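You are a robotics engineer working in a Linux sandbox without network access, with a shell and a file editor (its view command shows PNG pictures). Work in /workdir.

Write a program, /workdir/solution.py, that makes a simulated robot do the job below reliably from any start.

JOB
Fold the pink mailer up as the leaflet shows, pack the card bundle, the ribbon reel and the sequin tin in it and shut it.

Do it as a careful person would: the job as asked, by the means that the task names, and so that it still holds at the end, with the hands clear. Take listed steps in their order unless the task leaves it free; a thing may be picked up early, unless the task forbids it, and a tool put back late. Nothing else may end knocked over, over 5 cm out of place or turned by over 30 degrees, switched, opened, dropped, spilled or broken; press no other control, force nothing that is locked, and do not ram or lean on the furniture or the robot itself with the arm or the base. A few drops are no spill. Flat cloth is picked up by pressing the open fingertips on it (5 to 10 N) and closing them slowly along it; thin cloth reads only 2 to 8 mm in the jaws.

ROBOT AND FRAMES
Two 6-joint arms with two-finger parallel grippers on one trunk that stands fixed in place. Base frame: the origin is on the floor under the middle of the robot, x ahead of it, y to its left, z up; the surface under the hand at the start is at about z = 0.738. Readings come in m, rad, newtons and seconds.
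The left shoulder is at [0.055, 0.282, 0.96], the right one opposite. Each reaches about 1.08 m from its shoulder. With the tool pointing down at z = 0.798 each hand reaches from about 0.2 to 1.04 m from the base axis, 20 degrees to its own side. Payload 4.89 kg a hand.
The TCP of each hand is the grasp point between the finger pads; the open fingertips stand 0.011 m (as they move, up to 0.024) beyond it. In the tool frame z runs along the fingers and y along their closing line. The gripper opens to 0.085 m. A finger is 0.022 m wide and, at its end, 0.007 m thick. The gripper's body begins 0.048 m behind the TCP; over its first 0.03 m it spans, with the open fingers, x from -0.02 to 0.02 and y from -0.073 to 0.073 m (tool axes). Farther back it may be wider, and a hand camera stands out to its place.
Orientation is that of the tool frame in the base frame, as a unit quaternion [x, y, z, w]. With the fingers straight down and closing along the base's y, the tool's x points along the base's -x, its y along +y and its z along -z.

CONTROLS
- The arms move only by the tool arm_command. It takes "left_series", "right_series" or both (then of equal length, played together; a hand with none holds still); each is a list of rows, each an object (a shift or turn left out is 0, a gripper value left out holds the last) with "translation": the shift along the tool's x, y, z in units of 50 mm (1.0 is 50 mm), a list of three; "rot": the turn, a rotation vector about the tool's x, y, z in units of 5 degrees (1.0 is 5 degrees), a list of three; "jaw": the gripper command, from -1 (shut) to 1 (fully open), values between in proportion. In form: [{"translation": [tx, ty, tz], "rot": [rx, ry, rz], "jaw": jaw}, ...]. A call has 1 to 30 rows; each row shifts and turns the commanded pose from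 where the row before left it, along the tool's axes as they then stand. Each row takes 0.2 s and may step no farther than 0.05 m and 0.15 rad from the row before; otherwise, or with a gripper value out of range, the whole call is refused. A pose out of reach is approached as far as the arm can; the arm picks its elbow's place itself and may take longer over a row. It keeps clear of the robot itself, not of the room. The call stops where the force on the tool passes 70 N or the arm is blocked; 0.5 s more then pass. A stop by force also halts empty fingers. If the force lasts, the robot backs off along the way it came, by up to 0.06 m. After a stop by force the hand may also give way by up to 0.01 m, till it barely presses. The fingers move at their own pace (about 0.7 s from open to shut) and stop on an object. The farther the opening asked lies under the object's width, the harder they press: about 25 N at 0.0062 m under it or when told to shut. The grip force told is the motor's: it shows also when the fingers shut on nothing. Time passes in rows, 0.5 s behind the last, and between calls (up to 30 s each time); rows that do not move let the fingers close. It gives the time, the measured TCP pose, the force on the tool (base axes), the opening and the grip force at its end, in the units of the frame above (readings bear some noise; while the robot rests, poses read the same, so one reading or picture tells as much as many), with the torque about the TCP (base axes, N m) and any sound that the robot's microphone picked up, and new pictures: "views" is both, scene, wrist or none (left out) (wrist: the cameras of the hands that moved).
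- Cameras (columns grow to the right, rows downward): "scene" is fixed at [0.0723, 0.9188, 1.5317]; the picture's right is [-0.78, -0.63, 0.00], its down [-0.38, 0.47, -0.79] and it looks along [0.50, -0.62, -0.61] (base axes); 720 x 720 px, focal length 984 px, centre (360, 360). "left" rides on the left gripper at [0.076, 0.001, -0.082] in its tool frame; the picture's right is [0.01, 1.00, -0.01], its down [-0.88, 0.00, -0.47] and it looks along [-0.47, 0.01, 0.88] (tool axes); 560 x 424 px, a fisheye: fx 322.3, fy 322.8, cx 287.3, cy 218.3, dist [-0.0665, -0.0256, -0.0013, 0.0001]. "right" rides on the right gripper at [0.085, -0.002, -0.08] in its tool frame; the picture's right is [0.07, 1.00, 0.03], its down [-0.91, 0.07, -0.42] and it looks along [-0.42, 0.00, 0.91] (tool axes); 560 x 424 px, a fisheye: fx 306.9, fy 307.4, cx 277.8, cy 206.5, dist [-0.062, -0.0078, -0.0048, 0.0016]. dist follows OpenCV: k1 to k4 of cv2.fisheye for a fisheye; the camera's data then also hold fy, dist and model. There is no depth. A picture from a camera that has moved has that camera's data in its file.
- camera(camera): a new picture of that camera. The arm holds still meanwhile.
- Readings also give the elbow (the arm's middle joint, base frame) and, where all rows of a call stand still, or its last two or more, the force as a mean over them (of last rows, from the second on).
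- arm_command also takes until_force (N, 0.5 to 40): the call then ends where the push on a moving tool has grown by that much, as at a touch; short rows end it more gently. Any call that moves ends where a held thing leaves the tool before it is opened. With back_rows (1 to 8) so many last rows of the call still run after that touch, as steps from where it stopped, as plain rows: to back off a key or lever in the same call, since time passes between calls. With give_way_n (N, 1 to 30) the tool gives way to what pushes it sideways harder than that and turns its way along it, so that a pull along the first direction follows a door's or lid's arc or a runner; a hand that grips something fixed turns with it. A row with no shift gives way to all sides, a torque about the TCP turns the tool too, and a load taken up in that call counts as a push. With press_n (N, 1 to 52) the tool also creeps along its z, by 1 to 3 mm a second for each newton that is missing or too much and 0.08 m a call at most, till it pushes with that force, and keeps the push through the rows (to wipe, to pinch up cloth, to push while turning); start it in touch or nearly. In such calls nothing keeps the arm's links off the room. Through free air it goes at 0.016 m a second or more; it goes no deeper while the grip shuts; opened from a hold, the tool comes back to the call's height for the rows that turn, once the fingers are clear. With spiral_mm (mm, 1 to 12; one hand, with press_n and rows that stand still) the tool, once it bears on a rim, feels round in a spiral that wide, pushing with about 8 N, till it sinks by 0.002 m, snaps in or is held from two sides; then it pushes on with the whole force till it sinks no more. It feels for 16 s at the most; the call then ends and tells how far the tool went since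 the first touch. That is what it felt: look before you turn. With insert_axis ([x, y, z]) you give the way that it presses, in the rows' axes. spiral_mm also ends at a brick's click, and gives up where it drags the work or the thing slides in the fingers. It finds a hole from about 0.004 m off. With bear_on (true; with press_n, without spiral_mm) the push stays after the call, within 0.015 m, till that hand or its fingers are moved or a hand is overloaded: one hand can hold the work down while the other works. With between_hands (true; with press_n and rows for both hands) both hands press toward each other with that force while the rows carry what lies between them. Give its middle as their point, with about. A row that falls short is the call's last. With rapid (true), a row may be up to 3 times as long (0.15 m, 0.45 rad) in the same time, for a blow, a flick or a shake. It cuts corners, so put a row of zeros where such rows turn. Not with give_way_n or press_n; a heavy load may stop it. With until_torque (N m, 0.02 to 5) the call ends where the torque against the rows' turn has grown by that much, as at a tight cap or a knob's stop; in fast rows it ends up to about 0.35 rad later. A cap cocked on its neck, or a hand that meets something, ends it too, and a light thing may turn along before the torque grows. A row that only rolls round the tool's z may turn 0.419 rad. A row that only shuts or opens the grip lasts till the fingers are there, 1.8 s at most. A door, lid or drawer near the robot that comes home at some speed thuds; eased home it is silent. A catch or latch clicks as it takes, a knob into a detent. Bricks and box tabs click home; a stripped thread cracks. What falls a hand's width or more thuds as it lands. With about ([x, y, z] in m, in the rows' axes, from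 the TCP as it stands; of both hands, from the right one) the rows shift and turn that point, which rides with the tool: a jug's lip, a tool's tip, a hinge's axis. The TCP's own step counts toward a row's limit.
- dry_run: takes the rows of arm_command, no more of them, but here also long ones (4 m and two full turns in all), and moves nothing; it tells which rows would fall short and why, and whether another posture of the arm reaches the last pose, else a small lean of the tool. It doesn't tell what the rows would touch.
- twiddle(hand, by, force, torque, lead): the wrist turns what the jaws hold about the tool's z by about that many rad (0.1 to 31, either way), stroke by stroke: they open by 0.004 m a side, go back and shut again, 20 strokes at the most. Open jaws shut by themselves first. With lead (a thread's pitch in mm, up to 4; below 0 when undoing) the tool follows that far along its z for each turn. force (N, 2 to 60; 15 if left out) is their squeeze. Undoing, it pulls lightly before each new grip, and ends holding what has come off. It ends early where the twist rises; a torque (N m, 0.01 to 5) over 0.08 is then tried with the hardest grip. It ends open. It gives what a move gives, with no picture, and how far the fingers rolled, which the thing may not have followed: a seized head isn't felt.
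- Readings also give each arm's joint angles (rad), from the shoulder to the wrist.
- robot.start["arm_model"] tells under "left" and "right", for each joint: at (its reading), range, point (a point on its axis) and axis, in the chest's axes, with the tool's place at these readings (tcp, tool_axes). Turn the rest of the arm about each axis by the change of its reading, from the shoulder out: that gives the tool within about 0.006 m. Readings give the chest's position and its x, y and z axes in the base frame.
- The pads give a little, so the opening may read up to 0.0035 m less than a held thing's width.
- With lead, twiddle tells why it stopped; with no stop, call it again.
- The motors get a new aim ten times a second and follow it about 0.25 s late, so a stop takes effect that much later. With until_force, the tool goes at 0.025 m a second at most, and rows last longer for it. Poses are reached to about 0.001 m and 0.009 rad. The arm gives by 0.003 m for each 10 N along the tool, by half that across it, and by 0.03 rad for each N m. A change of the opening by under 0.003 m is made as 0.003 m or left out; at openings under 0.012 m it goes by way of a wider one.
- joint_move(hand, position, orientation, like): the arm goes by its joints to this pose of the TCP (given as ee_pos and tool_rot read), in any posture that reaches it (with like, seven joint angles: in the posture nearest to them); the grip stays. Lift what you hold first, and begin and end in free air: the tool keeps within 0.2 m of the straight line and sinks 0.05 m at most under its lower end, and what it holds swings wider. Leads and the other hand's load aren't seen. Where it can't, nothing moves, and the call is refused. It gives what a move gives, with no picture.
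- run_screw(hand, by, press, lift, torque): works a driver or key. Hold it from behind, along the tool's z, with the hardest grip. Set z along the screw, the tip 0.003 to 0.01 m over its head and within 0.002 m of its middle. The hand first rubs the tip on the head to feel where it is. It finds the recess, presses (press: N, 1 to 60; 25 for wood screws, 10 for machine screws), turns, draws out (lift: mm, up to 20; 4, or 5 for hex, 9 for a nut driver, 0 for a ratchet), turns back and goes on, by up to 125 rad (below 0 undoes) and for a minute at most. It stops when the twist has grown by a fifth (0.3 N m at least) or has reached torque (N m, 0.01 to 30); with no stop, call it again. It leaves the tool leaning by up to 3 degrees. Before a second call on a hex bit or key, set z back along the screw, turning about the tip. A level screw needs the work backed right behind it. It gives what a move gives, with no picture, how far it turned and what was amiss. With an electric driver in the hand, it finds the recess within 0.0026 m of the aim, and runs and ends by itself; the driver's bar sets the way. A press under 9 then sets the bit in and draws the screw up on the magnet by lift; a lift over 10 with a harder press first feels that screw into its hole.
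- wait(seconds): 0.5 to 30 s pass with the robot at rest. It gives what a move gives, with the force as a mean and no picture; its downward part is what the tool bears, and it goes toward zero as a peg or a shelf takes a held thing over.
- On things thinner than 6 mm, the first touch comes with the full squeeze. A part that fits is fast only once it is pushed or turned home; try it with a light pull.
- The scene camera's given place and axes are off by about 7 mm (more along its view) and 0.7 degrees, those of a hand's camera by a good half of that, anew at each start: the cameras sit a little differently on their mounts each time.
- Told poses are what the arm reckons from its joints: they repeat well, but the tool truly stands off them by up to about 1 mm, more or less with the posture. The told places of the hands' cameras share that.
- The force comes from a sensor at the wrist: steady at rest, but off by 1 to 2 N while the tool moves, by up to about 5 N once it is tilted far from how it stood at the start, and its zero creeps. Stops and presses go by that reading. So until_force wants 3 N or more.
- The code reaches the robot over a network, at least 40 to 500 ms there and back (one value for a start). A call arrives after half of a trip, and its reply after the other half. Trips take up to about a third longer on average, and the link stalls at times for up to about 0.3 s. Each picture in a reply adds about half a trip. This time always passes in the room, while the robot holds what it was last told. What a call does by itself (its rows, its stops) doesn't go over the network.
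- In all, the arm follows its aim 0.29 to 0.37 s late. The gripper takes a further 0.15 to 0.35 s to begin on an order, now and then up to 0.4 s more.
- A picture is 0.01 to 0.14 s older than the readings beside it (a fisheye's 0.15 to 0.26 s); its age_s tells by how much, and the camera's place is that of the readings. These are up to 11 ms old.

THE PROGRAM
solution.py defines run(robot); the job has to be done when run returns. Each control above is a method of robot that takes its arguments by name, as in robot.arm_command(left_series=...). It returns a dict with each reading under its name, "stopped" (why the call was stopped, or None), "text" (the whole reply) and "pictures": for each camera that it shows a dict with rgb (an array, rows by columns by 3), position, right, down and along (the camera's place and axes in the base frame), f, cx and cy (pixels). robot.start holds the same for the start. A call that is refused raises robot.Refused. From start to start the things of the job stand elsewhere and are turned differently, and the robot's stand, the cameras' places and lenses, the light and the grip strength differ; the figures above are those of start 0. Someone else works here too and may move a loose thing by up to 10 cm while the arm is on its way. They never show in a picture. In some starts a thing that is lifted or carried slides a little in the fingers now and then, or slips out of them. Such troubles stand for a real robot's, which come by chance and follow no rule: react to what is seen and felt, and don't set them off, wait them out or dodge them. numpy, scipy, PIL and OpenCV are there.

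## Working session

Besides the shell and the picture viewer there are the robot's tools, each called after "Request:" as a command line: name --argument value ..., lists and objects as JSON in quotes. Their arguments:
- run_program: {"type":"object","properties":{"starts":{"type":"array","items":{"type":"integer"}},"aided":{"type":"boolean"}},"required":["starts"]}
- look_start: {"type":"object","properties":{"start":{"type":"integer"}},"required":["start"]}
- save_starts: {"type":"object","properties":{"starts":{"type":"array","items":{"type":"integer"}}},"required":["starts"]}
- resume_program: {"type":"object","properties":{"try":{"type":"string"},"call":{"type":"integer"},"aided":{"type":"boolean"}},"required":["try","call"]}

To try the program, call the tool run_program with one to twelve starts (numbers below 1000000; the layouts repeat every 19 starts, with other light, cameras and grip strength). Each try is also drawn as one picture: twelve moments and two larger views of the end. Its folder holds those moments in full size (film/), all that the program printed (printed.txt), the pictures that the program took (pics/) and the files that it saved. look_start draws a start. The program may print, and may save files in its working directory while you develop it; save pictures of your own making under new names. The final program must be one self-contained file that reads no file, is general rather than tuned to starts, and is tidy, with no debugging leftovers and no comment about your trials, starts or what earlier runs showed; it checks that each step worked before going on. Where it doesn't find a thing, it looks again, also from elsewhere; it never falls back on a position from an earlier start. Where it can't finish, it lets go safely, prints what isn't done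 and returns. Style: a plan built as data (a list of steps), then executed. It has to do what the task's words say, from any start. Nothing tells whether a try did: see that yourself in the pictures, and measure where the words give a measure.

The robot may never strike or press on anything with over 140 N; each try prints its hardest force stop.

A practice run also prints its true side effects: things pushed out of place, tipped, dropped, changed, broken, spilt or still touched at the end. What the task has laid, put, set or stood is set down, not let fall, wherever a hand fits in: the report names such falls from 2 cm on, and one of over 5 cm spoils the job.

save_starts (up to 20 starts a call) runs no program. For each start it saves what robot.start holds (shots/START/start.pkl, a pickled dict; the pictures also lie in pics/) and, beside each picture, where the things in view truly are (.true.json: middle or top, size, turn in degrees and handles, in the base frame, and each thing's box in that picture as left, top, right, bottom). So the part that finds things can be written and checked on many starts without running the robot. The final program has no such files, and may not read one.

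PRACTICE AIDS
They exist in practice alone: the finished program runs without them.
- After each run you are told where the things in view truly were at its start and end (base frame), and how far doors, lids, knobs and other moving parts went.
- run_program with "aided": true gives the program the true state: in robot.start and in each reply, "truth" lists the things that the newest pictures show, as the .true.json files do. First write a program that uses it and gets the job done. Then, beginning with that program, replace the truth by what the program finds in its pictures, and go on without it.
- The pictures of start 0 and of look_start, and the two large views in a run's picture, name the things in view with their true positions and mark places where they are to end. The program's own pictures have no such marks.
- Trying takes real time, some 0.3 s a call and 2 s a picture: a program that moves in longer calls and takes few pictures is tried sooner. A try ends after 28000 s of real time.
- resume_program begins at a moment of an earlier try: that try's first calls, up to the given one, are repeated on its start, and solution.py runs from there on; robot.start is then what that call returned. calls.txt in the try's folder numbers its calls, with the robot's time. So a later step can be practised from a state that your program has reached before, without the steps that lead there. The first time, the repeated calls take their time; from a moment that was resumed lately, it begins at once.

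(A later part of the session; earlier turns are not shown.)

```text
truly, parts that move: pink mailer back wall turns from 90 (shut) to 0 (open) degrees: -0 at the start, -0 to 135.9 on the way, 91 at the end; pink mailer left back ear turns from 90 (shut) to 0 (open) degrees: 0 at the start, -1.9 to 153.9 on the way, 89.5 at the end; pink mailer left outer wall turns from 90 (shut) to 0 (open) degrees: -0 at the start, -0 to 93.3 on the way, 89.6 at the end; pink mailer front wall turns from 90 (shut) to 0 (open) degrees: 0 at the start, 0 to 119.1 on the way, 89.3 at the end; pink mailer right back ear turns from 90 (shut) to 0 (open) degrees: 0 at the start, -1.9 to 157.2 on the way, 89.5 at the end; pink mailer lid turns from 90 (shut) to 0 (open) degrees: -0 at the start, -5 to 91.2 on the way, 91.2 at the end; pink mailer right outer wall turns from 90 (shut) to 0 (open) degrees: -0 at the start, -0 to 93.2 on the way, 89.6 at the end; pink mailer left wall top turns from 90 (shut) to 0 (open) degrees: 0 at the start, 0 to 99.4 on the way, 93.1 at the end
Could not raise the front wall: the front panel stands at only 0 degrees
Could not pack the card bundle: stopped in row 5 (right hand): the held thing left the tool; the commanded pose is now the measured one
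The card bundle has fallen into the mailer and is left as it lies.
The mailer is folded, packed and shut.

start 272: the program ran to its end; ended at 855 s after 240 calls; force stops 0; side effects: none; picture: runs/103_start272/film.png
truly, at the start (base frame, m): pink mailer middle [0.759, 0.197, 0.736], turned -49.0 degrees; card bundle middle [0.807, -0.258, 0.75], turned 98.0 degrees; pink mailer inside top [0.762, 0.2, 0.737], turned -49.0 degrees; ribbon reel middle [0.798, -0.156, 0.749], turned 10.0 degrees; sequin tin middle [0.792, -0.072, 0.749], turned 93.0 degrees; pink mailer left wall top middle [0.643, 0.332, 0.736], turned to 0.0 degrees (shut 90.0, open 0.0); pink mailer left inner wall middle [0.617, 0.362, 0.736], turned to 0.0 degrees (shut 90.0, open 0.0); pink mailer left outer wall middle [0.67, 0.301, 0.736], turned to 0.0 degrees (shut 90.0, open 0.0); pink mailer left front ear middle [0.604, 0.227, 0.736], turned to -0.0 degrees (shut 90.0, open 0.0); pink mailer left back ear middle [0.753, 0.355, 0.736], turned to 0.0 degrees (shut 90.0, open 0.0); pink mailer front wall middle [0.684, 0.132, 0.736], turned to 0.0 degrees (shut 90.0, open 0.0); pink mailer back wall middle [0.835, 0.263, 0.736], turned to -0.0 degrees (shut 90.0, open 0.0); pink mailer left lid wing middle [0.833, 0.415, 0.736], turned to 0.0 degrees (shut 90.0, open 0.0); gift board middle [0.806, -0.187, 0.738], turned -169.0 degrees; pink mailer lid middle [0.909, 0.327, 0.736], turned to -0.0 degrees (shut 90.0, open 0.0); pink mailer right front ear middle [0.765, 0.04, 0.736], turned to -0.0 degrees (shut 90.0, open 0.0)
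truly, at the end (base frame, m): pink mailer right wall top middle [0.745, 0.133, 0.811], turned to 91.1 degrees (shut 90.0, open 0.0); pink mailer left wall top middle [0.73, 0.324, 0.811], turned to 93.5 degrees (shut 90.0, open 0.0); pink mailer right lid wing middle [0.745, 0.144, 0.781], turned to 96.4 degrees (shut 90.0, open 0.0); pink mailer right outer wall middle [0.745, 0.129, 0.774], turned to 89.6 degrees (shut 90.0, open 0.0); pink mailer right inner wall middle [0.744, 0.136, 0.774], turned to 88.4 degrees (shut 90.0, open 0.0); pink mailer left lid wing middle [0.732, 0.311, 0.781], turned to 98.3 degrees (shut 90.0, open 0.0); pink mailer left outer wall middle [0.73, 0.327, 0.774], turned to 89.7 degrees (shut 90.0, open 0.0); pink mailer left inner wall middle [0.73, 0.32, 0.774], turned to 85.9 degrees (shut 90.0, open 0.0); pink mailer lid middle [0.738, 0.228, 0.809], turned to 91.0 degrees (shut 90.0, open 0.0); pink mailer front wall middle [0.675, 0.223, 0.773], turned to 89.3 degrees (shut 90.0, open 0.0); pink mailer back wall middle [0.799, 0.233, 0.774], turned to 91.0 degrees (shut 90.0, open 0.0); gift board middle [0.806, -0.187, 0.738], turned -169.0 degrees
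truly, parts that move: pink mailer left wall top turns from 90 (shut) to 0 (open) degrees: 0 at the start, 0 to 99.4 on the way, 93.5 at the end; pink mailer left inner wall turns from 90 (shut) to 0 (open) degrees: 0 at the start, 0 to 106.2 on the way, 85.9 at the end; pink mailer left outer wall turns from 90 (shut) to 0 (open) degrees: 0 at the start, 0 to 93.1 on the way, 89.7 at the end; pink mailer left front ear turns from 90 (shut) to 0 (open) degrees: -0 at the start, -0 to 148.8 on the way, 89.6 at the end; pink mailer left back ear turns from 90 (shut) to 0 (open) degrees: 0 at the start, -1.6 to 154 on the way, 89.6 at the end; pink mailer front wall turns from 90 (shut) to 0 (open) degrees: 0 at the start, 0 to 121.1 on the way, 89.3 at the end; pink mailer back wall turns from 90 (shut) to 0 (open) degrees: -0 at the start, -0 to 135.6 on the way, 91 at the end; pink mailer left lid wing turns from 90 (shut) to 0 (open) degrees: 0 at the start, -0.5 to 167.2 on the way, 98.3 at the end
The mailer is folded, packed and shut.

start 273: the program ran to its end; ended at 777 s after 220 calls; force stops 0; side effects: none; picture: runs/103_start273/film.png
truly, at the start (base frame, m): pink mailer middle [0.572, 0.375, 0.747], turned -79.0 degrees; card bundle middle [0.802, 0.029, 0.759], turned 18.0 degrees; pink mailer inside top [0.576, 0.375, 0.748], turned -79.0 degrees; ribbon reel middle [0.878, 0.078, 0.76], turned 160.0 degrees; sequin tin middle [0.944, 0.097, 0.759], turned 147.0 degrees; pink mailer left outer wall middle [0.546, 0.511, 0.747], turned to 0.0 degrees (shut 90.0, open 0.0); pink mailer left wall top middle [0.539, 0.548, 0.747], turned to 0.0 degrees (shut 90.0, open 0.0); pink mailer left front ear middle [0.455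, 0.484, 0.747], turned to -0.0 degrees (shut 90.0, open 0.0); pink mailer left back ear middle [0.641, 0.519, 0.747], turned to 0.0 degrees (shut 90.0, open 0.0); pink mailer left inner wall middle [0.532, 0.584, 0.747], turned to 0.0 degrees (shut 90.0, open 0.0); pink mailer front wall middle [0.478, 0.357, 0.747], turned to 0.0 degrees (shut 90.0, open 0.0); pink mailer back wall middle [0.666, 0.392, 0.747], turned to -0.0 degrees (shut 90.0, open 0.0); pink mailer left lid wing middle [0.737, 0.527, 0.747], turned to 0.0 degrees (shut 90.0, open 0.0); pink mailer lid middle [0.759, 0.41, 0.747], turned to -0.0 degrees (shut 90.0, open 0.0); pink mailer right outer wall middle [0.598, 0.238, 0.747], turned to 0.0 degrees (shut 90.0, open 0.0); pink mailer right inner wall middle [0.612, 0.165, 0.747], turned to 0.0 degrees (shut 90.0, open 0.0)
truly, at the end (base frame, m): pink mailer right wall top middle [0.69, 0.204, 0.815], turned to 92.0 degrees (shut 90.0, open 0.0); pink mailer left wall top middle [0.663, 0.406, 0.815], turned to 93.6 degrees (shut 90.0, open 0.0); pink mailer right lid wing middle [0.689, 0.215, 0.787], turned to 95.4 degrees (shut 90.0, open 0.0); pink mailer right outer wall middle [0.69, 0.201, 0.781], turned to 89.6 degrees (shut 90.0, open 0.0); pink mailer right inner wall middle [0.689, 0.208, 0.781], turned to 87.4 degrees (shut 90.0, open 0.0); pink mailer left lid wing middle [0.666, 0.396, 0.787], turned to 96.7 degrees (shut 90.0, open 0.0); pink mailer left outer wall middle [0.663, 0.41, 0.781], turned to 89.6 degrees (shut 90.0, open 0.0); pink mailer left inner wall middle [0.664, 0.403, 0.781], turned to 85.8 degrees (shut 90.0, open 0.0); pink mailer lid middle [0.677, 0.305, 0.813], turned to 91.1 degrees (shut 90.0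, open 0.0); pink mailer front wall middle [0.615, 0.297, 0.781], turned to 89.3 degrees (shut 90.0, open 0.0); pink mailer back wall middle [0.737, 0.313, 0.781], turned to 91.1 degrees (shut 90.0, open 0.0); gift board middle [0.858, 0.073, 0.748], turned 124.0 degrees; leaflet middle [0.968, 0.516, 0.878], turned -68.0 degrees
truly, parts that move: pink mailer left outer wall turns from 90 (shut) to 0 (open) degrees: 0 at the start, 0 to 93.8 on the way, 89.6 at the end; pink mailer left wall top turns from 90 (shut) to 0 (open) degrees: 0 at the start, 0 to 99.5 on the way, 93.6 at the end; pink mailer left front ear turns from 90 (shut) to 0 (open) degrees: -0 at the start, -0 to 151.1 on the way, 89.5 at the end; pink mailer left back ear turns from 90 (shut) to 0 (open) degrees: 0 at the start, -1.7 to 157.1 on the way, 89.6 at the end; pink mailer left inner wall turns from 90 (shut) to 0 (open) degrees: 0 at the start, 0 to 104.7 on the way, 85.8 at the end; pink mailer front wall turns from 90 (shut) to 0 (open) degrees: 0 at the start, 0 to 132.2 on the way, 89.3 at the end; pink mailer back wall turns from 90 (shut) to 0 (open) degrees: -0 at the start, -0 to 135.6 on the way, 91.1 at the end; pink mailer left lid wing turns from 90 (shut) to 0 (open) degrees: 0 at the start, -0.8 to 164 on the way, 96.7 at the end
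The mailer is folded, packed and shut.

start 274: the program ran to its end; ended at 779 s after 231 calls; force stops 0; side effects: none; picture: runs/103_start274/film.png
truly, at the start (base frame, m): pink mailer middle [0.469, 0.07, 0.74], turned -79.0 degrees; card bundle middle [0.516, -0.324, 0.753], turned -117.0 degrees; pink mailer inside top [0.473, 0.071, 0.742], turned -79.0 degrees; ribbon reel middle [0.424, -0.329, 0.754], turned 4.0 degrees; sequin tin middle [0.338, -0.295, 0.754], turned -88.0 degrees; succulent middle [0.654, -0.473, 0.787], turned 73.0 degrees; pink mailer lid middle [0.653, 0.105, 0.74], turned to -0.0 degrees (shut 90.0, open 0.0); pink mailer back wall middle [0.562, 0.087, 0.74], turned to -0.0 degrees (shut 90.0, open 0.0); pink mailer right lid wing middle [0.674, -0.007, 0.74], turned to 0.0 degrees (shut 90.0, open 0.0); pink mailer tuck flap middle [0.74, 0.121, 0.74], turned to -0.0 degrees (shut 90.0, open 0.0); pink mailer right back ear middle [0.583, -0.031, 0.74], turned to 0.0 degrees (shut 90.0, open 0.0); pink mailer left lid wing middle [0.632, 0.216, 0.74], turned to 0.0 degrees (shut 90.0, open 0.0); gift board middle [0.449, -0.323, 0.742], turned -95.0 degrees; pink mailer left back ear middle [0.538, 0.205, 0.74], turned to 0.0 degrees (shut 90.0, open 0.0); mug middle [0.806, -0.366, 0.788], turned -77.0 degrees; pink mailer right outer wall middle [0.494, -0.061, 0.74], turned to -0.0 degrees (shut 90.0, open 0.0)
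truly, at the end (base frame, m): pink mailer right wall top middle [0.536, -0.013, 0.813], turned to 87.4 degrees (shut 90.0, open 0.0); pink mailer left wall top middle [0.498, 0.171, 0.813], turned to 93.7 degrees (shut 90.0, open 0.0); pink mailer right lid wing middle [0.535, -0.002, 0.783], turned to 96.2 degrees (shut 90.0, open 0.0); pink mailer right outer wall middle [0.537, -0.016, 0.777], turned to 89.6 degrees (shut 90.0, open 0.0); pink mailer right inner wall middle [0.535, -0.009, 0.777], turned to 92.1 degrees (shut 90.0, open 0.0); pink mailer left lid wing middle [0.501, 0.161, 0.783], turned to 95.8 degrees (shut 90.0, open 0.0); pink mailer left outer wall middle [0.497, 0.174, 0.777], turned to 89.6 degrees (shut 90.0, open 0.0); pink mailer left inner wall middle [0.499, 0.167, 0.777], turned to 85.8 degrees (shut 90.0, open 0.0); pink mailer lid middle [0.517, 0.079, 0.811], turned to 91.3 degrees (shut 90.0, open 0.0); pink mailer front wall middle [0.46, 0.067, 0.776], turned to 89.3 degrees (shut 90.0, open 0.0); pink mailer tuck flap middle [0.463, 0.068, 0.775], turned to 88.4 degrees (shut 90.0, open 0.0); pink mailer back wall middle [0.573, 0.091, 0.777], turned to 91.0 degrees (shut 90.0, open 0.0); gift board middle [0.449, -0.323, 0.742], turned -95.0 degrees; mug middle [0.806, -0.366, 0.788], turned -77.0 degrees
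truly, parts that move: pink mailer lid turns from 90 (shut) to 0 (open) degrees: -0 at the start, -5.9 to 91.3 on the way, 91.3 at the end; pink mailer back wall turns from 90 (shut) to 0 (open) degrees: -0 at the start, -0 to 135.2 on the way, 91 at the end; pink mailer right lid wing turns from 90 (shut) to 0 (open) degrees: 0 at the start, -0.5 to 164.3 on the way, 96.2 at the end; pink mailer tuck flap turns from 90 (shut) to 0 (open) degrees: -0 at the start, -0.4 to 113.1 on the way, 88.4 at the end; pink mailer right back ear turns from 90 (shut) to 0 (open) degrees: 0 at the start, -1.2 to 157.7 on the way, 89.5 at the end; pink mailer left lid wing turns from 90 (shut) to 0 (open) degrees: 0 at the start, -0.8 to 162.5 on the way, 95.8 at the end; pink mailer left back ear turns from 90 (shut) to 0 (open) degrees: 0 at the start, -1.2 to 152.4 on the way, 89.7 at the end; pink mailer right outer wall turns from 90 (shut) to 0 (open) degrees: -0 at the start, -0 to 93.5 on the way, 89.6 at the end
The mailer is folded, packed and shut.

start 275: the program ran to its end; ended at 857 s after 234 calls; force stops 0; side effects: none; picture: runs/103_start275/film.png
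truly, at the start (base frame, m): pink mailer middle [0.516, 0.183, 0.75], turned -123.0 degrees; card bundle middle [0.715, -0.134, 0.764], turned -173.0 degrees; pink mailer inside top [0.52, 0.181, 0.752], turned -123.0 degrees; ribbon reel middle [0.633, -0.157, 0.763], turned -31.0 degrees; sequin tin middle [0.554, -0.205, 0.762], turned 148.0 degrees; pink mailer left outer wall middle [0.592, 0.299, 0.75], turned to -0.0 degrees (shut 90.0, open 0.0); pink mailer left back ear middle [0.662, 0.238, 0.75], turned to 0.0 degrees (shut 90.0, open 0.0); pink mailer back wall middle [0.594, 0.132, 0.75], turned to -0.0 degrees (shut 90.0, open 0.0); pink mailer left wall top middle [0.614, 0.331, 0.75], turned to 0.0 degrees (shut 90.0, open 0.0); pink mailer left front ear middle [0.509, 0.339, 0.75], turned to -0.0 degrees (shut 90.0, open 0.0); pink mailer left inner wall middle [0.634, 0.363, 0.75], turned to 0.0 degrees (shut 90.0, open 0.0); pink mailer front wall middle [0.439, 0.234, 0.75], turned to 0.0 degrees (shut 90.0, open 0.0); pink mailer left lid wing middle [0.736, 0.18, 0.75], turned to 0.0 degrees (shut 90.0, open 0.0); spray bottle middle [0.6, -0.451, 0.883], turned -71.0 degrees; pink mailer lid middle [0.671, 0.081, 0.75], turned to -0.0 degrees (shut 90.0, open 0.0); gift board middle [0.654, -0.173, 0.752], turned -69.0 degrees
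truly, at the end (base frame, m): pink mailer middle [0.602, 0.311, 0.75], turned -91.0 degrees; pink mailer right wall top middle [0.6, 0.211, 0.82], turned to 91.5 degrees (shut 90.0, open 0.0); pink mailer left wall top middle [0.603, 0.411, 0.82], turned to 93.3 degrees (shut 90.0, open 0.0); pink mailer right lid wing middle [0.602, 0.223, 0.792], turned to 97.8 degrees (shut 90.0, open 0.0); pink mailer right outer wall middle [0.6, 0.207, 0.786], turned to 89.6 degrees (shut 90.0, open 0.0); pink mailer right inner wall middle [0.6, 0.215, 0.786], turned to 87.9 degrees (shut 90.0, open 0.0); pink mailer left lid wing middle [0.604, 0.4, 0.792], turned to 95.7 degrees (shut 90.0, open 0.0); pink mailer left outer wall middle [0.603, 0.414, 0.786], turned to 89.6 degrees (shut 90.0, open 0.0); pink mailer left front ear middle [0.571, 0.411, 0.784], turned to 89.5 degrees (shut 90.0, open 0.0); pink mailer left inner wall middle [0.603, 0.407, 0.785], turned to 86.1 degrees (shut 90.0, open 0.0); pink mailer lid middle [0.602, 0.311, 0.818], turned to 91.3 degrees (shut 90.0, open 0.0); pink mailer front wall middle [0.543, 0.312, 0.785], turned to 89.4 degrees (shut 90.0, open 0.0); pink mailer tuck flap middle [0.546, 0.312, 0.784], turned to 88.3 degrees (shut 90.0, open 0.0); pink mailer back wall middle [0.659, 0.31, 0.785], turned to 91.0 degrees (shut 90.0, open 0.0); purple t-shirt middle [0.758, 0.682, 0.78], its own corners (two of the hem, then the upper outer ends) [[0.837, 0.694, 0.75], [0.766, 0.678, 0.75], [0.7, 0.775, 0.75], [0.82, 0.61, 0.75]], the middle of its top edge [0.673, 0.696, 0.754], 20% lying open; gift board middle [0.654, -0.173, 0.752], turned -69.0 degrees
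truly, parts that move: pink mailer left outer wall turns from 90 (shut) to 0 (open) degrees: -0 at the start, -0 to 93.6 on the way, 89.6 at the end; pink mailer left back ear turns from 90 (shut) to 0 (open) degrees: 0 at the start, -0.8 to 154.2 on the way, 89.5 at the end; pink mailer back wall turns from 90 (shut) to 0 (open) degrees: -0 at the start, -0 to 134.9 on the way, 91 at the end; pink mailer left wall top turns from 90 (shut) to 0 (open) degrees: 0 at the start, 0 to 99.3 on the way, 93.3 at the end; pink mailer left front ear turns from 90 (shut) to 0 (open) degrees: -0 at the start, -0 to 147.6 on the way, 89.5 at the end; pink mailer left inner wall turns from 90 (shut) to 0 (open) degrees: 0 at the start, 0 to 108.9 on the way, 86.1 at the end; pink mailer front wall turns from 90 (shut) to 0 (open) degrees: 0 at the start, 0 to 116.2 on the way, 89.4 at the end; pink mailer left lid wing turns from 90 (shut) to 0 (open) degrees: 0 at the start, -0.8 to 163 on the way, 95.7 at the end
The mailer is folded, packed and shut.

start 276: the program ran to its end; ended at 764 s after 234 calls; force stops 0; side effects: none; picture: runs/103_start276/film.png
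truly, at the start (base frame, m): pink mailer middle [0.436, 0.124, 0.751], turned -139.0 degrees; card bundle middle [0.562, -0.266, 0.764], turned -124.0 degrees; pink mailer inside top [0.439, 0.121, 0.753], turned -139.0 degrees; ribbon reel middle [0.472, -0.284, 0.763], turned -80.0 degrees; sequin tin middle [0.416, -0.243, 0.764], turned 75.0 degrees; pink mailer left back ear middle [0.586, 0.139, 0.751], turned to 0.0 degrees (shut 90.0, open 0.0); pink mailer back wall middle [0.495, 0.057, 0.751], turned to -0.0 degrees (shut 90.0, open 0.0); pink mailer left lid wing middle [0.637, 0.065, 0.751], turned to 0.0 degrees (shut 90.0, open 0.0); pink mailer left outer wall middle [0.537, 0.211, 0.751], turned to -0.0 degrees (shut 90.0, open 0.0); pink mailer lid middle [0.552, -0.009, 0.751], turned to -0.0 degrees (shut 90.0, open 0.0); pink mailer left wall top middle [0.563, 0.234, 0.751], turned to 0.0 degrees (shut 90.0, open 0.0); pink mailer left inner wall middle [0.59, 0.257, 0.751], turned to 0.0 degrees (shut 90.0, open 0.0); mug middle [0.527, -0.47, 0.8], turned -4.0 degrees; pink mailer tuck flap middle [0.606, -0.072, 0.751], turned to -0.0 degrees (shut 90.0, open 0.0); pink mailer left front ear middle [0.472, 0.271, 0.751], turned to -0.0 degrees (shut 90.0, open 0.0); pink mailer front wall middle [0.378, 0.191, 0.751], turned to 0.0 degrees (shut 90.0, open 0.0)
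truly, at the end (base frame, m): pink mailer right wall top middle [0.565, 0.033, 0.815], turned to 92.7 degrees (shut 90.0, open 0.0); pink mailer left wall top middle [0.52, 0.223, 0.815], turned to 92.9 degrees (shut 90.0, open 0.0); pink mailer right lid wing middle [0.564, 0.043, 0.789], turned to 94.4 degrees (shut 90.0, open 0.0); pink mailer right outer wall middle [0.566, 0.029, 0.783], turned to 89.6 degrees (shut 90.0, open 0.0); pink mailer right inner wall middle [0.564, 0.036, 0.783], turned to 86.6 degrees (shut 90.0, open 0.0); pink mailer left lid wing middle [0.524, 0.214, 0.789], turned to 94.4 degrees (shut 90.0, open 0.0); pink mailer left outer wall middle [0.519, 0.226, 0.783], turned to 89.6 degrees (shut 90.0, open 0.0); pink mailer left inner wall middle [0.521, 0.219, 0.783], turned to 86.4 degrees (shut 90.0, open 0.0); pink mailer lid middle [0.543, 0.128, 0.813], turned to 91.3 degrees (shut 90.0, open 0.0); pink mailer front wall middle [0.487, 0.115, 0.783], turned to 89.3 degrees (shut 90.0, open 0.0); pink mailer back wall middle [0.597, 0.141, 0.783], turned to 91.1 degrees (shut 90.0, open 0.0); gift board middle [0.496, -0.262, 0.753], turned -94.0 degrees; leaflet middle [0.9, 0.041, 0.882], turned -98.0 degrees
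truly, parts that move: pink mailer left back ear turns from 90 (shut) to 0 (open) degrees: 0 at the start, -0.1 to 155.2 on the way, 89.5 at the end; pink mailer back wall turns from 90 (shut) to 0 (open) degrees: -0 at the start, -0 to 134.2 on the way, 91.1 at the end; pink mailer left lid wing turns from 90 (shut) to 0 (open) degrees: 0 at the start, -0.5 to 160.9 on the way, 94.4 at the end; pink mailer left outer wall turns from 90 (shut) to 0 (open) degrees: -0 at the start, -0 to 93.8 on the way, 89.6 at the end; pink mailer lid turns from 90 (shut) to 0 (open) degrees: -0 at the start, -6.8 to 91.3 on the way, 91.3 at the end; pink mailer left wall top turns from 90 (shut) to 0 (open) degrees: 0 at the start, 0 to 99.3 on the way, 92.9 at the end; pink mailer left inner wall turns from 90 (shut) to 0 (open) degrees: 0 at the start, 0 to 99.3 on the way, 86.4 at the end; pink mailer tuck flap turns from 90 (shut) to 0 (open) degrees: -0 at the start, -0 to 117 on the way, 88.3 at the end
The mailer is folded, packed and shut.

start 277: the program ran to its end; ended at 808 s after 240 calls; force stops 0; side effects: none; picture: runs/103_start277/film.png
truly, at the start (base frame, m): pink mailer middle [0.531, 0.099, 0.748], turned -157.0 degrees; card bundle middle [0.615, -0.301, 0.761], turned 137.0 degrees; pink mailer inside top [0.533, 0.095, 0.75], turned -157.0 degrees; ribbon reel middle [0.518, -0.309, 0.762], turned 140.0 degrees; sequin tin middle [0.455, -0.292, 0.761], turned -78.0 degrees; pink mailer left outer wall middle [0.661, 0.153, 0.748], turned to 0.0 degrees (shut 90.0, open 0.0); spray bottle middle [0.774, -0.518, 0.882], turned 46.0 degrees; pink mailer left back ear middle [0.689, 0.058, 0.748], turned to 0.0 degrees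 (shut 90.0, open 0.0); pink mailer left wall top middle [0.697, 0.168, 0.748], turned to 0.0 degrees (shut 90.0, open 0.0); gift board middle [0.539, -0.309, 0.75], turned -85.0 degrees; pink mailer back wall middle [0.57, 0.006, 0.748], turned to -0.0 degrees (shut 90.0, open 0.0); pink mailer left front ear middle [0.613, 0.241, 0.748], turned to -0.0 degrees (shut 90.0, open 0.0); pink mailer front wall middle [0.493, 0.192, 0.748], turned to 0.0 degrees (shut 90.0, open 0.0); pink mailer left inner wall middle [0.732, 0.183, 0.748], turned to 0.0 degrees (shut 90.0, open 0.0); succulent middle [0.611, -0.535, 0.797], turned 69.0 degrees; pink mailer tuck flap middle [0.644, -0.172, 0.748], turned to -0.0 degrees (shut 90.0, open 0.0)
truly, at the end (base frame, m): pink mailer right wall top middle [0.586, 0.064, 0.819], turned to 92.1 degrees (shut 90.0, open 0.0); pink mailer left wall top middle [0.537, 0.262, 0.819], turned to 92.4 degrees (shut 90.0, open 0.0); pink mailer right lid wing middle [0.584, 0.075, 0.791], turned to 95.8 degrees (shut 90.0, open 0.0); pink mailer right outer wall middle [0.586, 0.061, 0.784], turned to 89.6 degrees (shut 90.0, open 0.0); pink mailer right inner wall middle [0.585, 0.068, 0.784], turned to 87.3 degrees (shut 90.0, open 0.0); pink mailer left lid wing middle [0.541, 0.251, 0.791], turned to 96.1 degrees (shut 90.0, open 0.0); pink mailer left outer wall middle [0.537, 0.265, 0.784], turned to 89.6 degrees (shut 90.0, open 0.0); pink mailer left inner wall middle [0.538, 0.258, 0.784], turned to 87.0 degrees (shut 90.0, open 0.0); pink mailer lid middle [0.562, 0.163, 0.817], turned to 91.0 degrees (shut 90.0, open 0.0); pink mailer front wall middle [0.498, 0.147, 0.784], turned to 89.3 degrees (shut 90.0, open 0.0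); pink mailer back wall middle [0.624, 0.178, 0.784], turned to 91.1 degrees (shut 90.0, open 0.0); gift board middle [0.539, -0.309, 0.75], turned -85.0 degrees
truly, parts that move: pink mailer left outer wall turns from 90 (shut) to 0 (open) degrees: 0 at the start, 0 to 92.7 on the way, 89.6 at the end; pink mailer left back ear turns from 90 (shut) to 0 (open) degrees: 0 at the start, -2.5 to 153.9 on the way, 89.6 at the end; pink mailer left wall top turns from 90 (shut) to 0 (open) degrees: 0 at the start, 0 to 99.3 on the way, 92.4 at the end; pink mailer back wall turns from 90 (shut) to 0 (open) degrees: -0 at the start, -0 to 136.2 on the way, 91.1 at the end; pink mailer left front ear turns from 90 (shut) to 0 (open) degrees: -0 at the start, -0 to 149.2 on the way, 89.6 at the end; pink mailer front wall turns from 90 (shut) to 0 (open) degrees: 0 at the start, 0 to 133 on the way, 89.3 at the end; pink mailer left inner wall turns from 90 (shut) to 0 (open) degrees: 0 at the start, 0 to 106.9 on the way, 87 at the end; pink mailer tuck flap turns from 90 (shut) to 0 (open) degrees: -0 at the start, -0 to 114.5 on the way, 88.6 at the end
The mailer is folded, packed and shut.

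start 278: the program ran to its end; ended at 755 s after 219 calls; force stops 0; side effects: none; picture: runs/103_start278/film.png
truly, at the start (base frame, m): pink mailer middle [0.573, 0.204, 0.737], turned -77.0 degrees; card bundle middle [0.732, -0.002, 0.75], turned 84.0 degrees; pink mailer inside top [0.577, 0.205, 0.739], turned -77.0 degrees; ribbon reel middle [0.771, -0.108, 0.75], turned 51.0 degrees; sequin tin middle [0.8, -0.171, 0.751], turned 123.0 degrees; pink mailer left outer wall middle [0.542, 0.339, 0.737], turned to -0.0 degrees (shut 90.0, open 0.0); pink mailer left wall top middle [0.533, 0.375, 0.737], turned to 0.0 degrees (shut 90.0, open 0.0); pink mailer left back ear middle [0.634, 0.35, 0.737], turned to 0.0 degrees (shut 90.0, open 0.0); pink mailer left front ear middle [0.454, 0.308, 0.737], turned to -0.0 degrees (shut 90.0, open 0.0); pink mailer left inner wall middle [0.525, 0.411, 0.737], turned to 0.0 degrees (shut 90.0, open 0.0); pink mailer back wall middle [0.664, 0.225, 0.737], turned to -0.0 degrees (shut 90.0, open 0.0); pink mailer front wall middle [0.482, 0.183, 0.737], turned to 0.0 degrees (shut 90.0, open 0.0); pink mailer left lid wing middle [0.727, 0.361, 0.737], turned to 0.0 degrees (shut 90.0, open 0.0); succulent middle [0.697, -0.345, 0.788], turned -59.0 degrees; pink mailer right inner wall middle [0.621, -0.003, 0.737], turned to 0.0 degrees (shut 90.0, open 0.0); pink mailer lid middle [0.754, 0.246, 0.737], turned to -0.0 degrees (shut 90.0, open 0.0)
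truly, at the end (base frame, m): pink mailer right wall top middle [0.594, 0.106, 0.805], turned to 92.1 degrees (shut 90.0, open 0.0); pink mailer left wall top middle [0.566, 0.308, 0.805], turned to 94.6 degrees (shut 90.0, open 0.0); pink mailer right lid wing middle [0.594, 0.117, 0.778], turned to 95.8 degrees (shut 90.0, open 0.0); pink mailer right outer wall middle [0.595, 0.103, 0.771], turned to 89.6 degrees (shut 90.0, open 0.0); pink mailer right inner wall middle [0.594, 0.11, 0.771], turned to 87.3 degrees (shut 90.0, open 0.0); pink mailer left lid wing middle [0.569, 0.298, 0.778], turned to 95.0 degrees (shut 90.0, open 0.0); pink mailer left outer wall middle [0.566, 0.311, 0.771], turned to 89.6 degrees (shut 90.0, open 0.0); pink mailer left inner wall middle [0.567, 0.304, 0.771], turned to 84.7 degrees (shut 90.0, open 0.0); pink mailer lid middle [0.581, 0.207, 0.803], turned to 91.2 degrees (shut 90.0, open 0.0); pink mailer front wall middle [0.521, 0.199, 0.771], turned to 89.3 degrees (shut 90.0, open 0.0); pink mailer back wall middle [0.639, 0.215, 0.771], turned to 91.0 degrees (shut 90.0, open 0.0); gift board middle [0.761, -0.078, 0.739], turned 14.0 degrees
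truly, parts that move: pink mailer left outer wall turns from 90 (shut) to 0 (open) degrees: -0 at the start, -0 to 93.8 on the way, 89.6 at the end; pink mailer left wall top turns from 90 (shut) to 0 (open) degrees: 0 at the start, 0 to 99.4 on the way, 94.6 at the end; pink mailer left back ear turns from 90 (shut) to 0 (open) degrees: 0 at the start, -1.5 to 155.1 on the way, 89.5 at the end; pink mailer left front ear turns from 90 (shut) to 0 (open) degrees: -0 at the start, -0 to 151 on the way, 89.5 at the end; pink mailer left inner wall turns from 90 (shut) to 0 (open) degrees: 0 at the start, 0 to 99 on the way, 84.7 at the end; pink mailer back wall turns from 90 (shut) to 0 (open) degrees: -0 at the start, -0 to 135.4 on the way, 91 at the end; pink mailer front wall turns from 90 (shut) to 0 (open) degrees: 0 at the start, 0 to 128.2 on the way, 89.3 at the end; pink mailer left lid wing turns from 90 (shut) to 0 (open) degrees: 0 at the start, -0.5 to 162.5 on the way, 95 at the end
The mailer is folded, packed and shut.

start 279: the program ran to its end; ended at 802 s after 230 calls; force stops 0; side effects: none; picture: runs/103_start279/film.png
truly, at the start (base frame, m): pink mailer middle [0.544, 0.122, 0.736], turned -63.0 degrees; card bundle middle [0.428, -0.094, 0.748], turned -57.0 degrees; pink mailer inside top [0.547, 0.124, 0.737], turned -63.0 degrees; ribbon reel middle [0.464, -0.178, 0.748], turned -126.0 degrees; sequin tin middle [0.476, -0.238, 0.748], turned -109.0 degrees; pink mailer left outer wall middle [0.481, 0.242, 0.736], turned to -0.0 degrees (shut 90.0, open 0.0); pink mailer left wall top middle [0.463, 0.277, 0.736], turned to 0.0 degrees (shut 90.0, open 0.0); pink mailer left back ear middle [0.571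, 0.274, 0.736], turned to 0.0 degrees (shut 90.0, open 0.0); pink mailer left inner wall middle [0.445, 0.312, 0.736], turned to 0.0 degrees (shut 90.0, open 0.0); pink mailer left front ear middle [0.404, 0.187, 0.736], turned to -0.0 degrees (shut 90.0, open 0.0); pink mailer back wall middle [0.629, 0.166, 0.736], turned to -0.0 degrees (shut 90.0, open 0.0); pink mailer front wall middle [0.459, 0.078, 0.736], turned to 0.0 degrees (shut 90.0, open 0.0); pink mailer left lid wing middle [0.659, 0.311, 0.736], turned to 0.0 degrees (shut 90.0, open 0.0); pink mailer lid middle [0.712, 0.21, 0.736], turned to -0.0 degrees (shut 90.0, open 0.0); pink mailer right back ear middle [0.683, 0.057, 0.736], turned to 0.0 degrees (shut 90.0, open 0.0); pink mailer right outer wall middle [0.606, 0.002, 0.736], turned to -0.0 degrees (shut 90.0, open 0.0)
truly, at the end (base frame, m): pink mailer right wall top middle [0.604, 0.068, 0.808], turned to 93.0 degrees (shut 90.0, open 0.0); pink mailer left wall top middle [0.56, 0.254, 0.808], turned to 93.8 degrees (shut 90.0, open 0.0); pink mailer right lid wing middle [0.602, 0.079, 0.779], turned to 95.6 degrees (shut 90.0, open 0.0); pink mailer right outer wall middle [0.605, 0.065, 0.772], turned to 89.6 degrees (shut 90.0, open 0.0); pink mailer right inner wall middle [0.603, 0.071, 0.772], turned to 86.4 degrees (shut 90.0, open 0.0); pink mailer left lid wing middle [0.564, 0.243, 0.779], turned to 96.7 degrees (shut 90.0, open 0.0); pink mailer left outer wall middle [0.559, 0.257, 0.772], turned to 89.6 degrees (shut 90.0, open 0.0); pink mailer left inner wall middle [0.561, 0.25, 0.772], turned to 85.6 degrees (shut 90.0, open 0.0); pink mailer lid middle [0.582, 0.161, 0.806], turned to 91.2 degrees (shut 90.0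, open 0.0); pink mailer front wall middle [0.524, 0.147, 0.771], turned to 89.3 degrees (shut 90.0, open 0.0); pink mailer back wall middle [0.639, 0.174, 0.772], turned to 91.0 degrees (shut 90.0, open 0.0); gift board middle [0.457, -0.158, 0.737], turned 27.0 degrees
truly, parts that move: pink mailer left outer wall turns from 90 (shut) to 0 (open) degrees: -0 at the start, -0 to 92.8 on the way, 89.6 at the end; pink mailer left wall top turns from 90 (shut) to 0 (open) degrees: 0 at the start, 0 to 99.5 on the way, 93.8 at the end; pink mailer left back ear turns from 90 (shut) to 0 (open) degrees: 0 at the start, -1 to 152.6 on the way, 89.5 at the end; pink mailer left inner wall turns from 90 (shut) to 0 (open) degrees: 0 at the start, -0.1 to 108.2 on the way, 85.6 at the end; pink mailer left front ear turns from 90 (shut) to 0 (open) degrees: -0 at the start, -0 to 149.1 on the way, 89.5 at the end; pink mailer back wall turns from 90 (shut) to 0 (open) degrees: -0 at the start, -0 to 134.9 on the way, 91 at the end; pink mailer front wall turns from 90 (shut) to 0 (open) degrees: 0 at the start, 0 to 117.4 on the way, 89.3 at the end; pink mailer left lid wing turns from 90 (shut) to 0 (open) degrees: 0 at the start, -0.9 to 164.4 on the way, 96.7 at the end
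The mailer is folded, packed and shut.

start 280: the program ran to its end; ended at 888 s after 243 calls; force stops 0; side effects: none; picture: runs/103_start280/film.png
truly, at the start (base frame, m): pink mailer middle [0.395, 0.271, 0.75], turned -69.0 degrees; card bundle middle [0.564, -0.06, 0.763], turned -156.0 degrees; pink mailer inside top [0.399, 0.273, 0.751], turned -69.0 degrees; ribbon reel middle [0.655, -0.066, 0.763], turned 161.0 degrees; sequin tin middle [0.733, -0.036, 0.763], turned 161.0 degrees; gift board middle [0.64, -0.045, 0.751], turned 107.0 degrees; succulent middle [0.6, -0.299, 0.8], turned -47.0 degrees; spray bottle middle [0.836, -0.217, 0.883], turned 107.0 degrees; pink mailer left lid wing middle [0.535, 0.441, 0.75], turned to 0.0 degrees (shut 90.0, open 0.0); pink mailer tuck flap middle [0.659, 0.373, 0.75], turned to -0.0 degrees (shut 90.0, open 0.0); pink mailer lid middle [0.574, 0.34, 0.75], turned to -0.0 degrees (shut 90.0, open 0.0); pink mailer left back ear middle [0.442, 0.416, 0.75], turned to 0.0 degrees (shut 90.0, open 0.0); pink mailer back wall middle [0.486, 0.306, 0.75], turned to -0.0 degrees (shut 90.0, open 0.0); pink mailer right lid wing middle [0.613, 0.239, 0.75], turned to 0.0 degrees (shut 90.0, open 0.0); pink mailer right inner wall middle [0.468, 0.083, 0.75], turned to 0.0 degrees (shut 90.0, open 0.0); leaflet middle [0.907, 0.34, 0.881], turned -82.0 degrees
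truly, at the end (base frame, m): pink mailer right wall top middle [0.626, 0.251, 0.817], turned to 91.9 degrees (shut 90.0, open 0.0); pink mailer left wall top middle [0.583, 0.428, 0.817], turned to 92.9 degrees (shut 90.0, open 0.0); pink mailer right lid wing middle [0.624, 0.262, 0.79], turned to 95.6 degrees (shut 90.0, open 0.0); pink mailer right outer wall middle [0.626, 0.248, 0.784], turned to 89.6 degrees (shut 90.0, open 0.0); pink mailer right inner wall middle [0.625, 0.255, 0.784], turned to 87.4 degrees (shut 90.0, open 0.0); pink mailer left lid wing middle [0.586, 0.418, 0.79], turned to 96.3 degrees (shut 90.0, open 0.0); pink mailer left outer wall middle [0.582, 0.432, 0.784], turned to 89.6 degrees (shut 90.0, open 0.0); pink mailer left inner wall middle [0.583, 0.425, 0.784], turned to 86.5 degrees (shut 90.0, open 0.0); pink mailer lid middle [0.604, 0.34, 0.815], turned to 91.1 degrees (shut 90.0, open 0.0); pink mailer front wall middle [0.543, 0.325, 0.783], turned to 89.3 degrees (shut 90.0, open 0.0); pink mailer back wall middle [0.664, 0.354, 0.784], turned to 91.0 degrees (shut 90.0, open 0.0); gift board middle [0.64, -0.045, 0.751], turned 107.0 degrees; purple t-shirt middle [0.601, 0.782, 0.78], its own corners (two of the hem, then the upper outer ends) [[0.677, 0.806, 0.75], [0.609, 0.78, 0.75], [0.529, 0.865, 0.749], [0.674, 0.721, 0.749]], the middle of its top edge [0.515, 0.783, 0.753], 20% lying open; leaflet middle [0.907, 0.34, 0.881], turned -82.0 degrees
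truly, parts that move: pink mailer left lid wing turns from 90 (shut) to 0 (open) degrees: 0 at the start, -0.6 to 163.6 on the way, 96.3 at the end; pink mailer tuck flap turns from 90 (shut) to 0 (open) degrees: -0 at the start, -0.4 to 113 on the way, 88.5 at the end; pink mailer lid turns from 90 (shut) to 0 (open) degrees: -0 at the start, -6.8 to 91.1 on the way, 91.1 at the end; pink mailer left back ear turns from 90 (shut) to 0 (open) degrees: 0 at the start, -1.3 to 155.5 on the way, 89.6 at the end; pink mailer back wall turns from 90 (shut) to 0 (open) degrees: -0 at the start, -0 to 135.2 on the way, 91 at the end; pink mailer right lid wing turns from 90 (shut) to 0 (open) degrees: 0 at the start, 0 to 162.1 on the way, 95.6 at the end; pink mailer right inner wall turns from 90 (shut) to 0 (open) degrees: 0 at the start, 0 to 103.4 on the way, 87.4 at the end; pink mailer left wall top turns from 90 (shut) to 0 (open) degrees: 0 at the start, 0 to 99.4 on the way, 92.9 at the end
The mailer is folded, packed and shut.
```

```bash
cd /workdir && md5sum solution.py dev/solution_run103.py && dev/k '103_*' ; ls runs | grep '^103' ; cat runs/103_start271/printed.txt
```

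```text
e477864ac4ffee5b972f30d8823f8866  solution.py
e477864ac4ffee5b972f30d8823f8866  dev/solution_run103.py
103_start269
103_start270
103_start271
103_start272
103_start273
103_start274
103_start275
103_start276
103_start277
103_start278
103_start279
103_start280
Could not raise the front wall: the front panel stands at only 0 degrees
Could not pack the card bundle: stopped in row 5 (right hand): the held thing left the tool; the commanded pose is now the measured one
The card bundle has fallen into the mailer and is left as it lies.
The mailer is folded, packed and shut.
```

View /tmp/a.png

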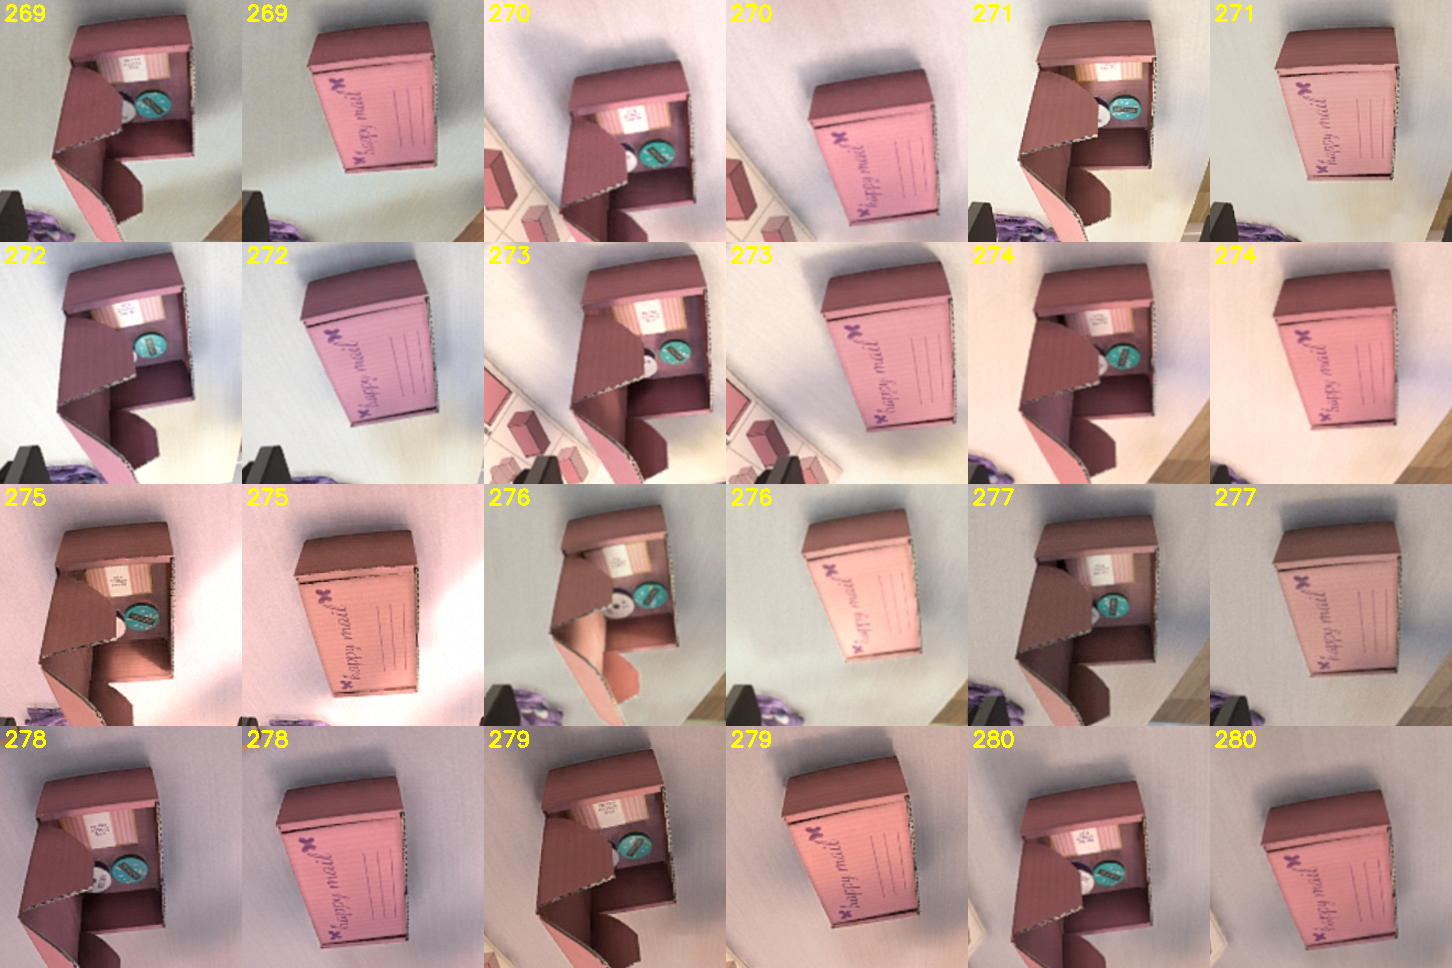

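```bash
cd /workdir && ls runs/103_start271 && grep -n -i -B4 -A4 'left the tool' runs/103_start271/calls.txt | cut -c1-600; head -c 1500 runs/103_start271/calls.txt
```

```text
calls.txt
film
film.png
pics
printed.txt
solution.py
1 6.6 s arm_command
2 8.1 s arm_command
3 9.8 s arm_command
4 11.3 s arm_command
5 22.9 s arm_command
6 26.2 s arm_command
7 28.7 s arm_command
8 31.6 s arm_command
9 48.3 s arm_command
10 51.2 s arm_command
11 55.7 s arm_command
12 60.8 s arm_command
13 62.5 s arm_command
14 64.4 s arm_command
15 71.2 s arm_command
16 73.9 s arm_command
17 75.9 s arm_command
18 78.8 s arm_command
19 84.9 s arm_command
20 86.6 s arm_command
21 88.5 s arm_command
22 91.8 s arm_command
23 95.0 s arm_command
24 101.6 s wait
25 105.3 s arm_command
26 108.5 s arm_command
27 115.3 s arm_command
28 121.3 s arm_command
29 126.5 s arm_command
30 128.5 s arm_command
31 130.7 s arm_command
32 134.0 s arm_command
33 137.7 s arm_command
34 140.9 s arm_command
35 144.5 s arm_command
36 149.6 s arm_command
37 151.1 s arm_command
38 153.0 s arm_command
39 157.6 s arm_command
40 160.3 s arm_command
41 162.0 s arm_command
42 164.9 s arm_command
43 170.0 s arm_command
44 172.0 s arm_command
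45 178.6 s wait
46 180.3 s arm_command
47 185.3 s arm_command
48 190.6 s arm_command
49 195.6 s arm_command
50 197.1 s arm_command
51 199.1 s arm_command
52 203.8 s arm_command
53 206.5 s arm_command
54 208.2 s arm_command
55 211.2 s arm_command
56 216.3 s arm_command
57 218.2 s arm_command
58 224.8 s wait
59 226.6 s arm_command
60 231.6 s arm_command
61 236.4 s arm_command
62 241.5 s arm_command
63 243.7 s arm_command
64 246.7 s arm_command
65 250.6 s arm_command
66 254.2 s wait
67 256.6 s arm_command
68 257.7 s arm_command
```

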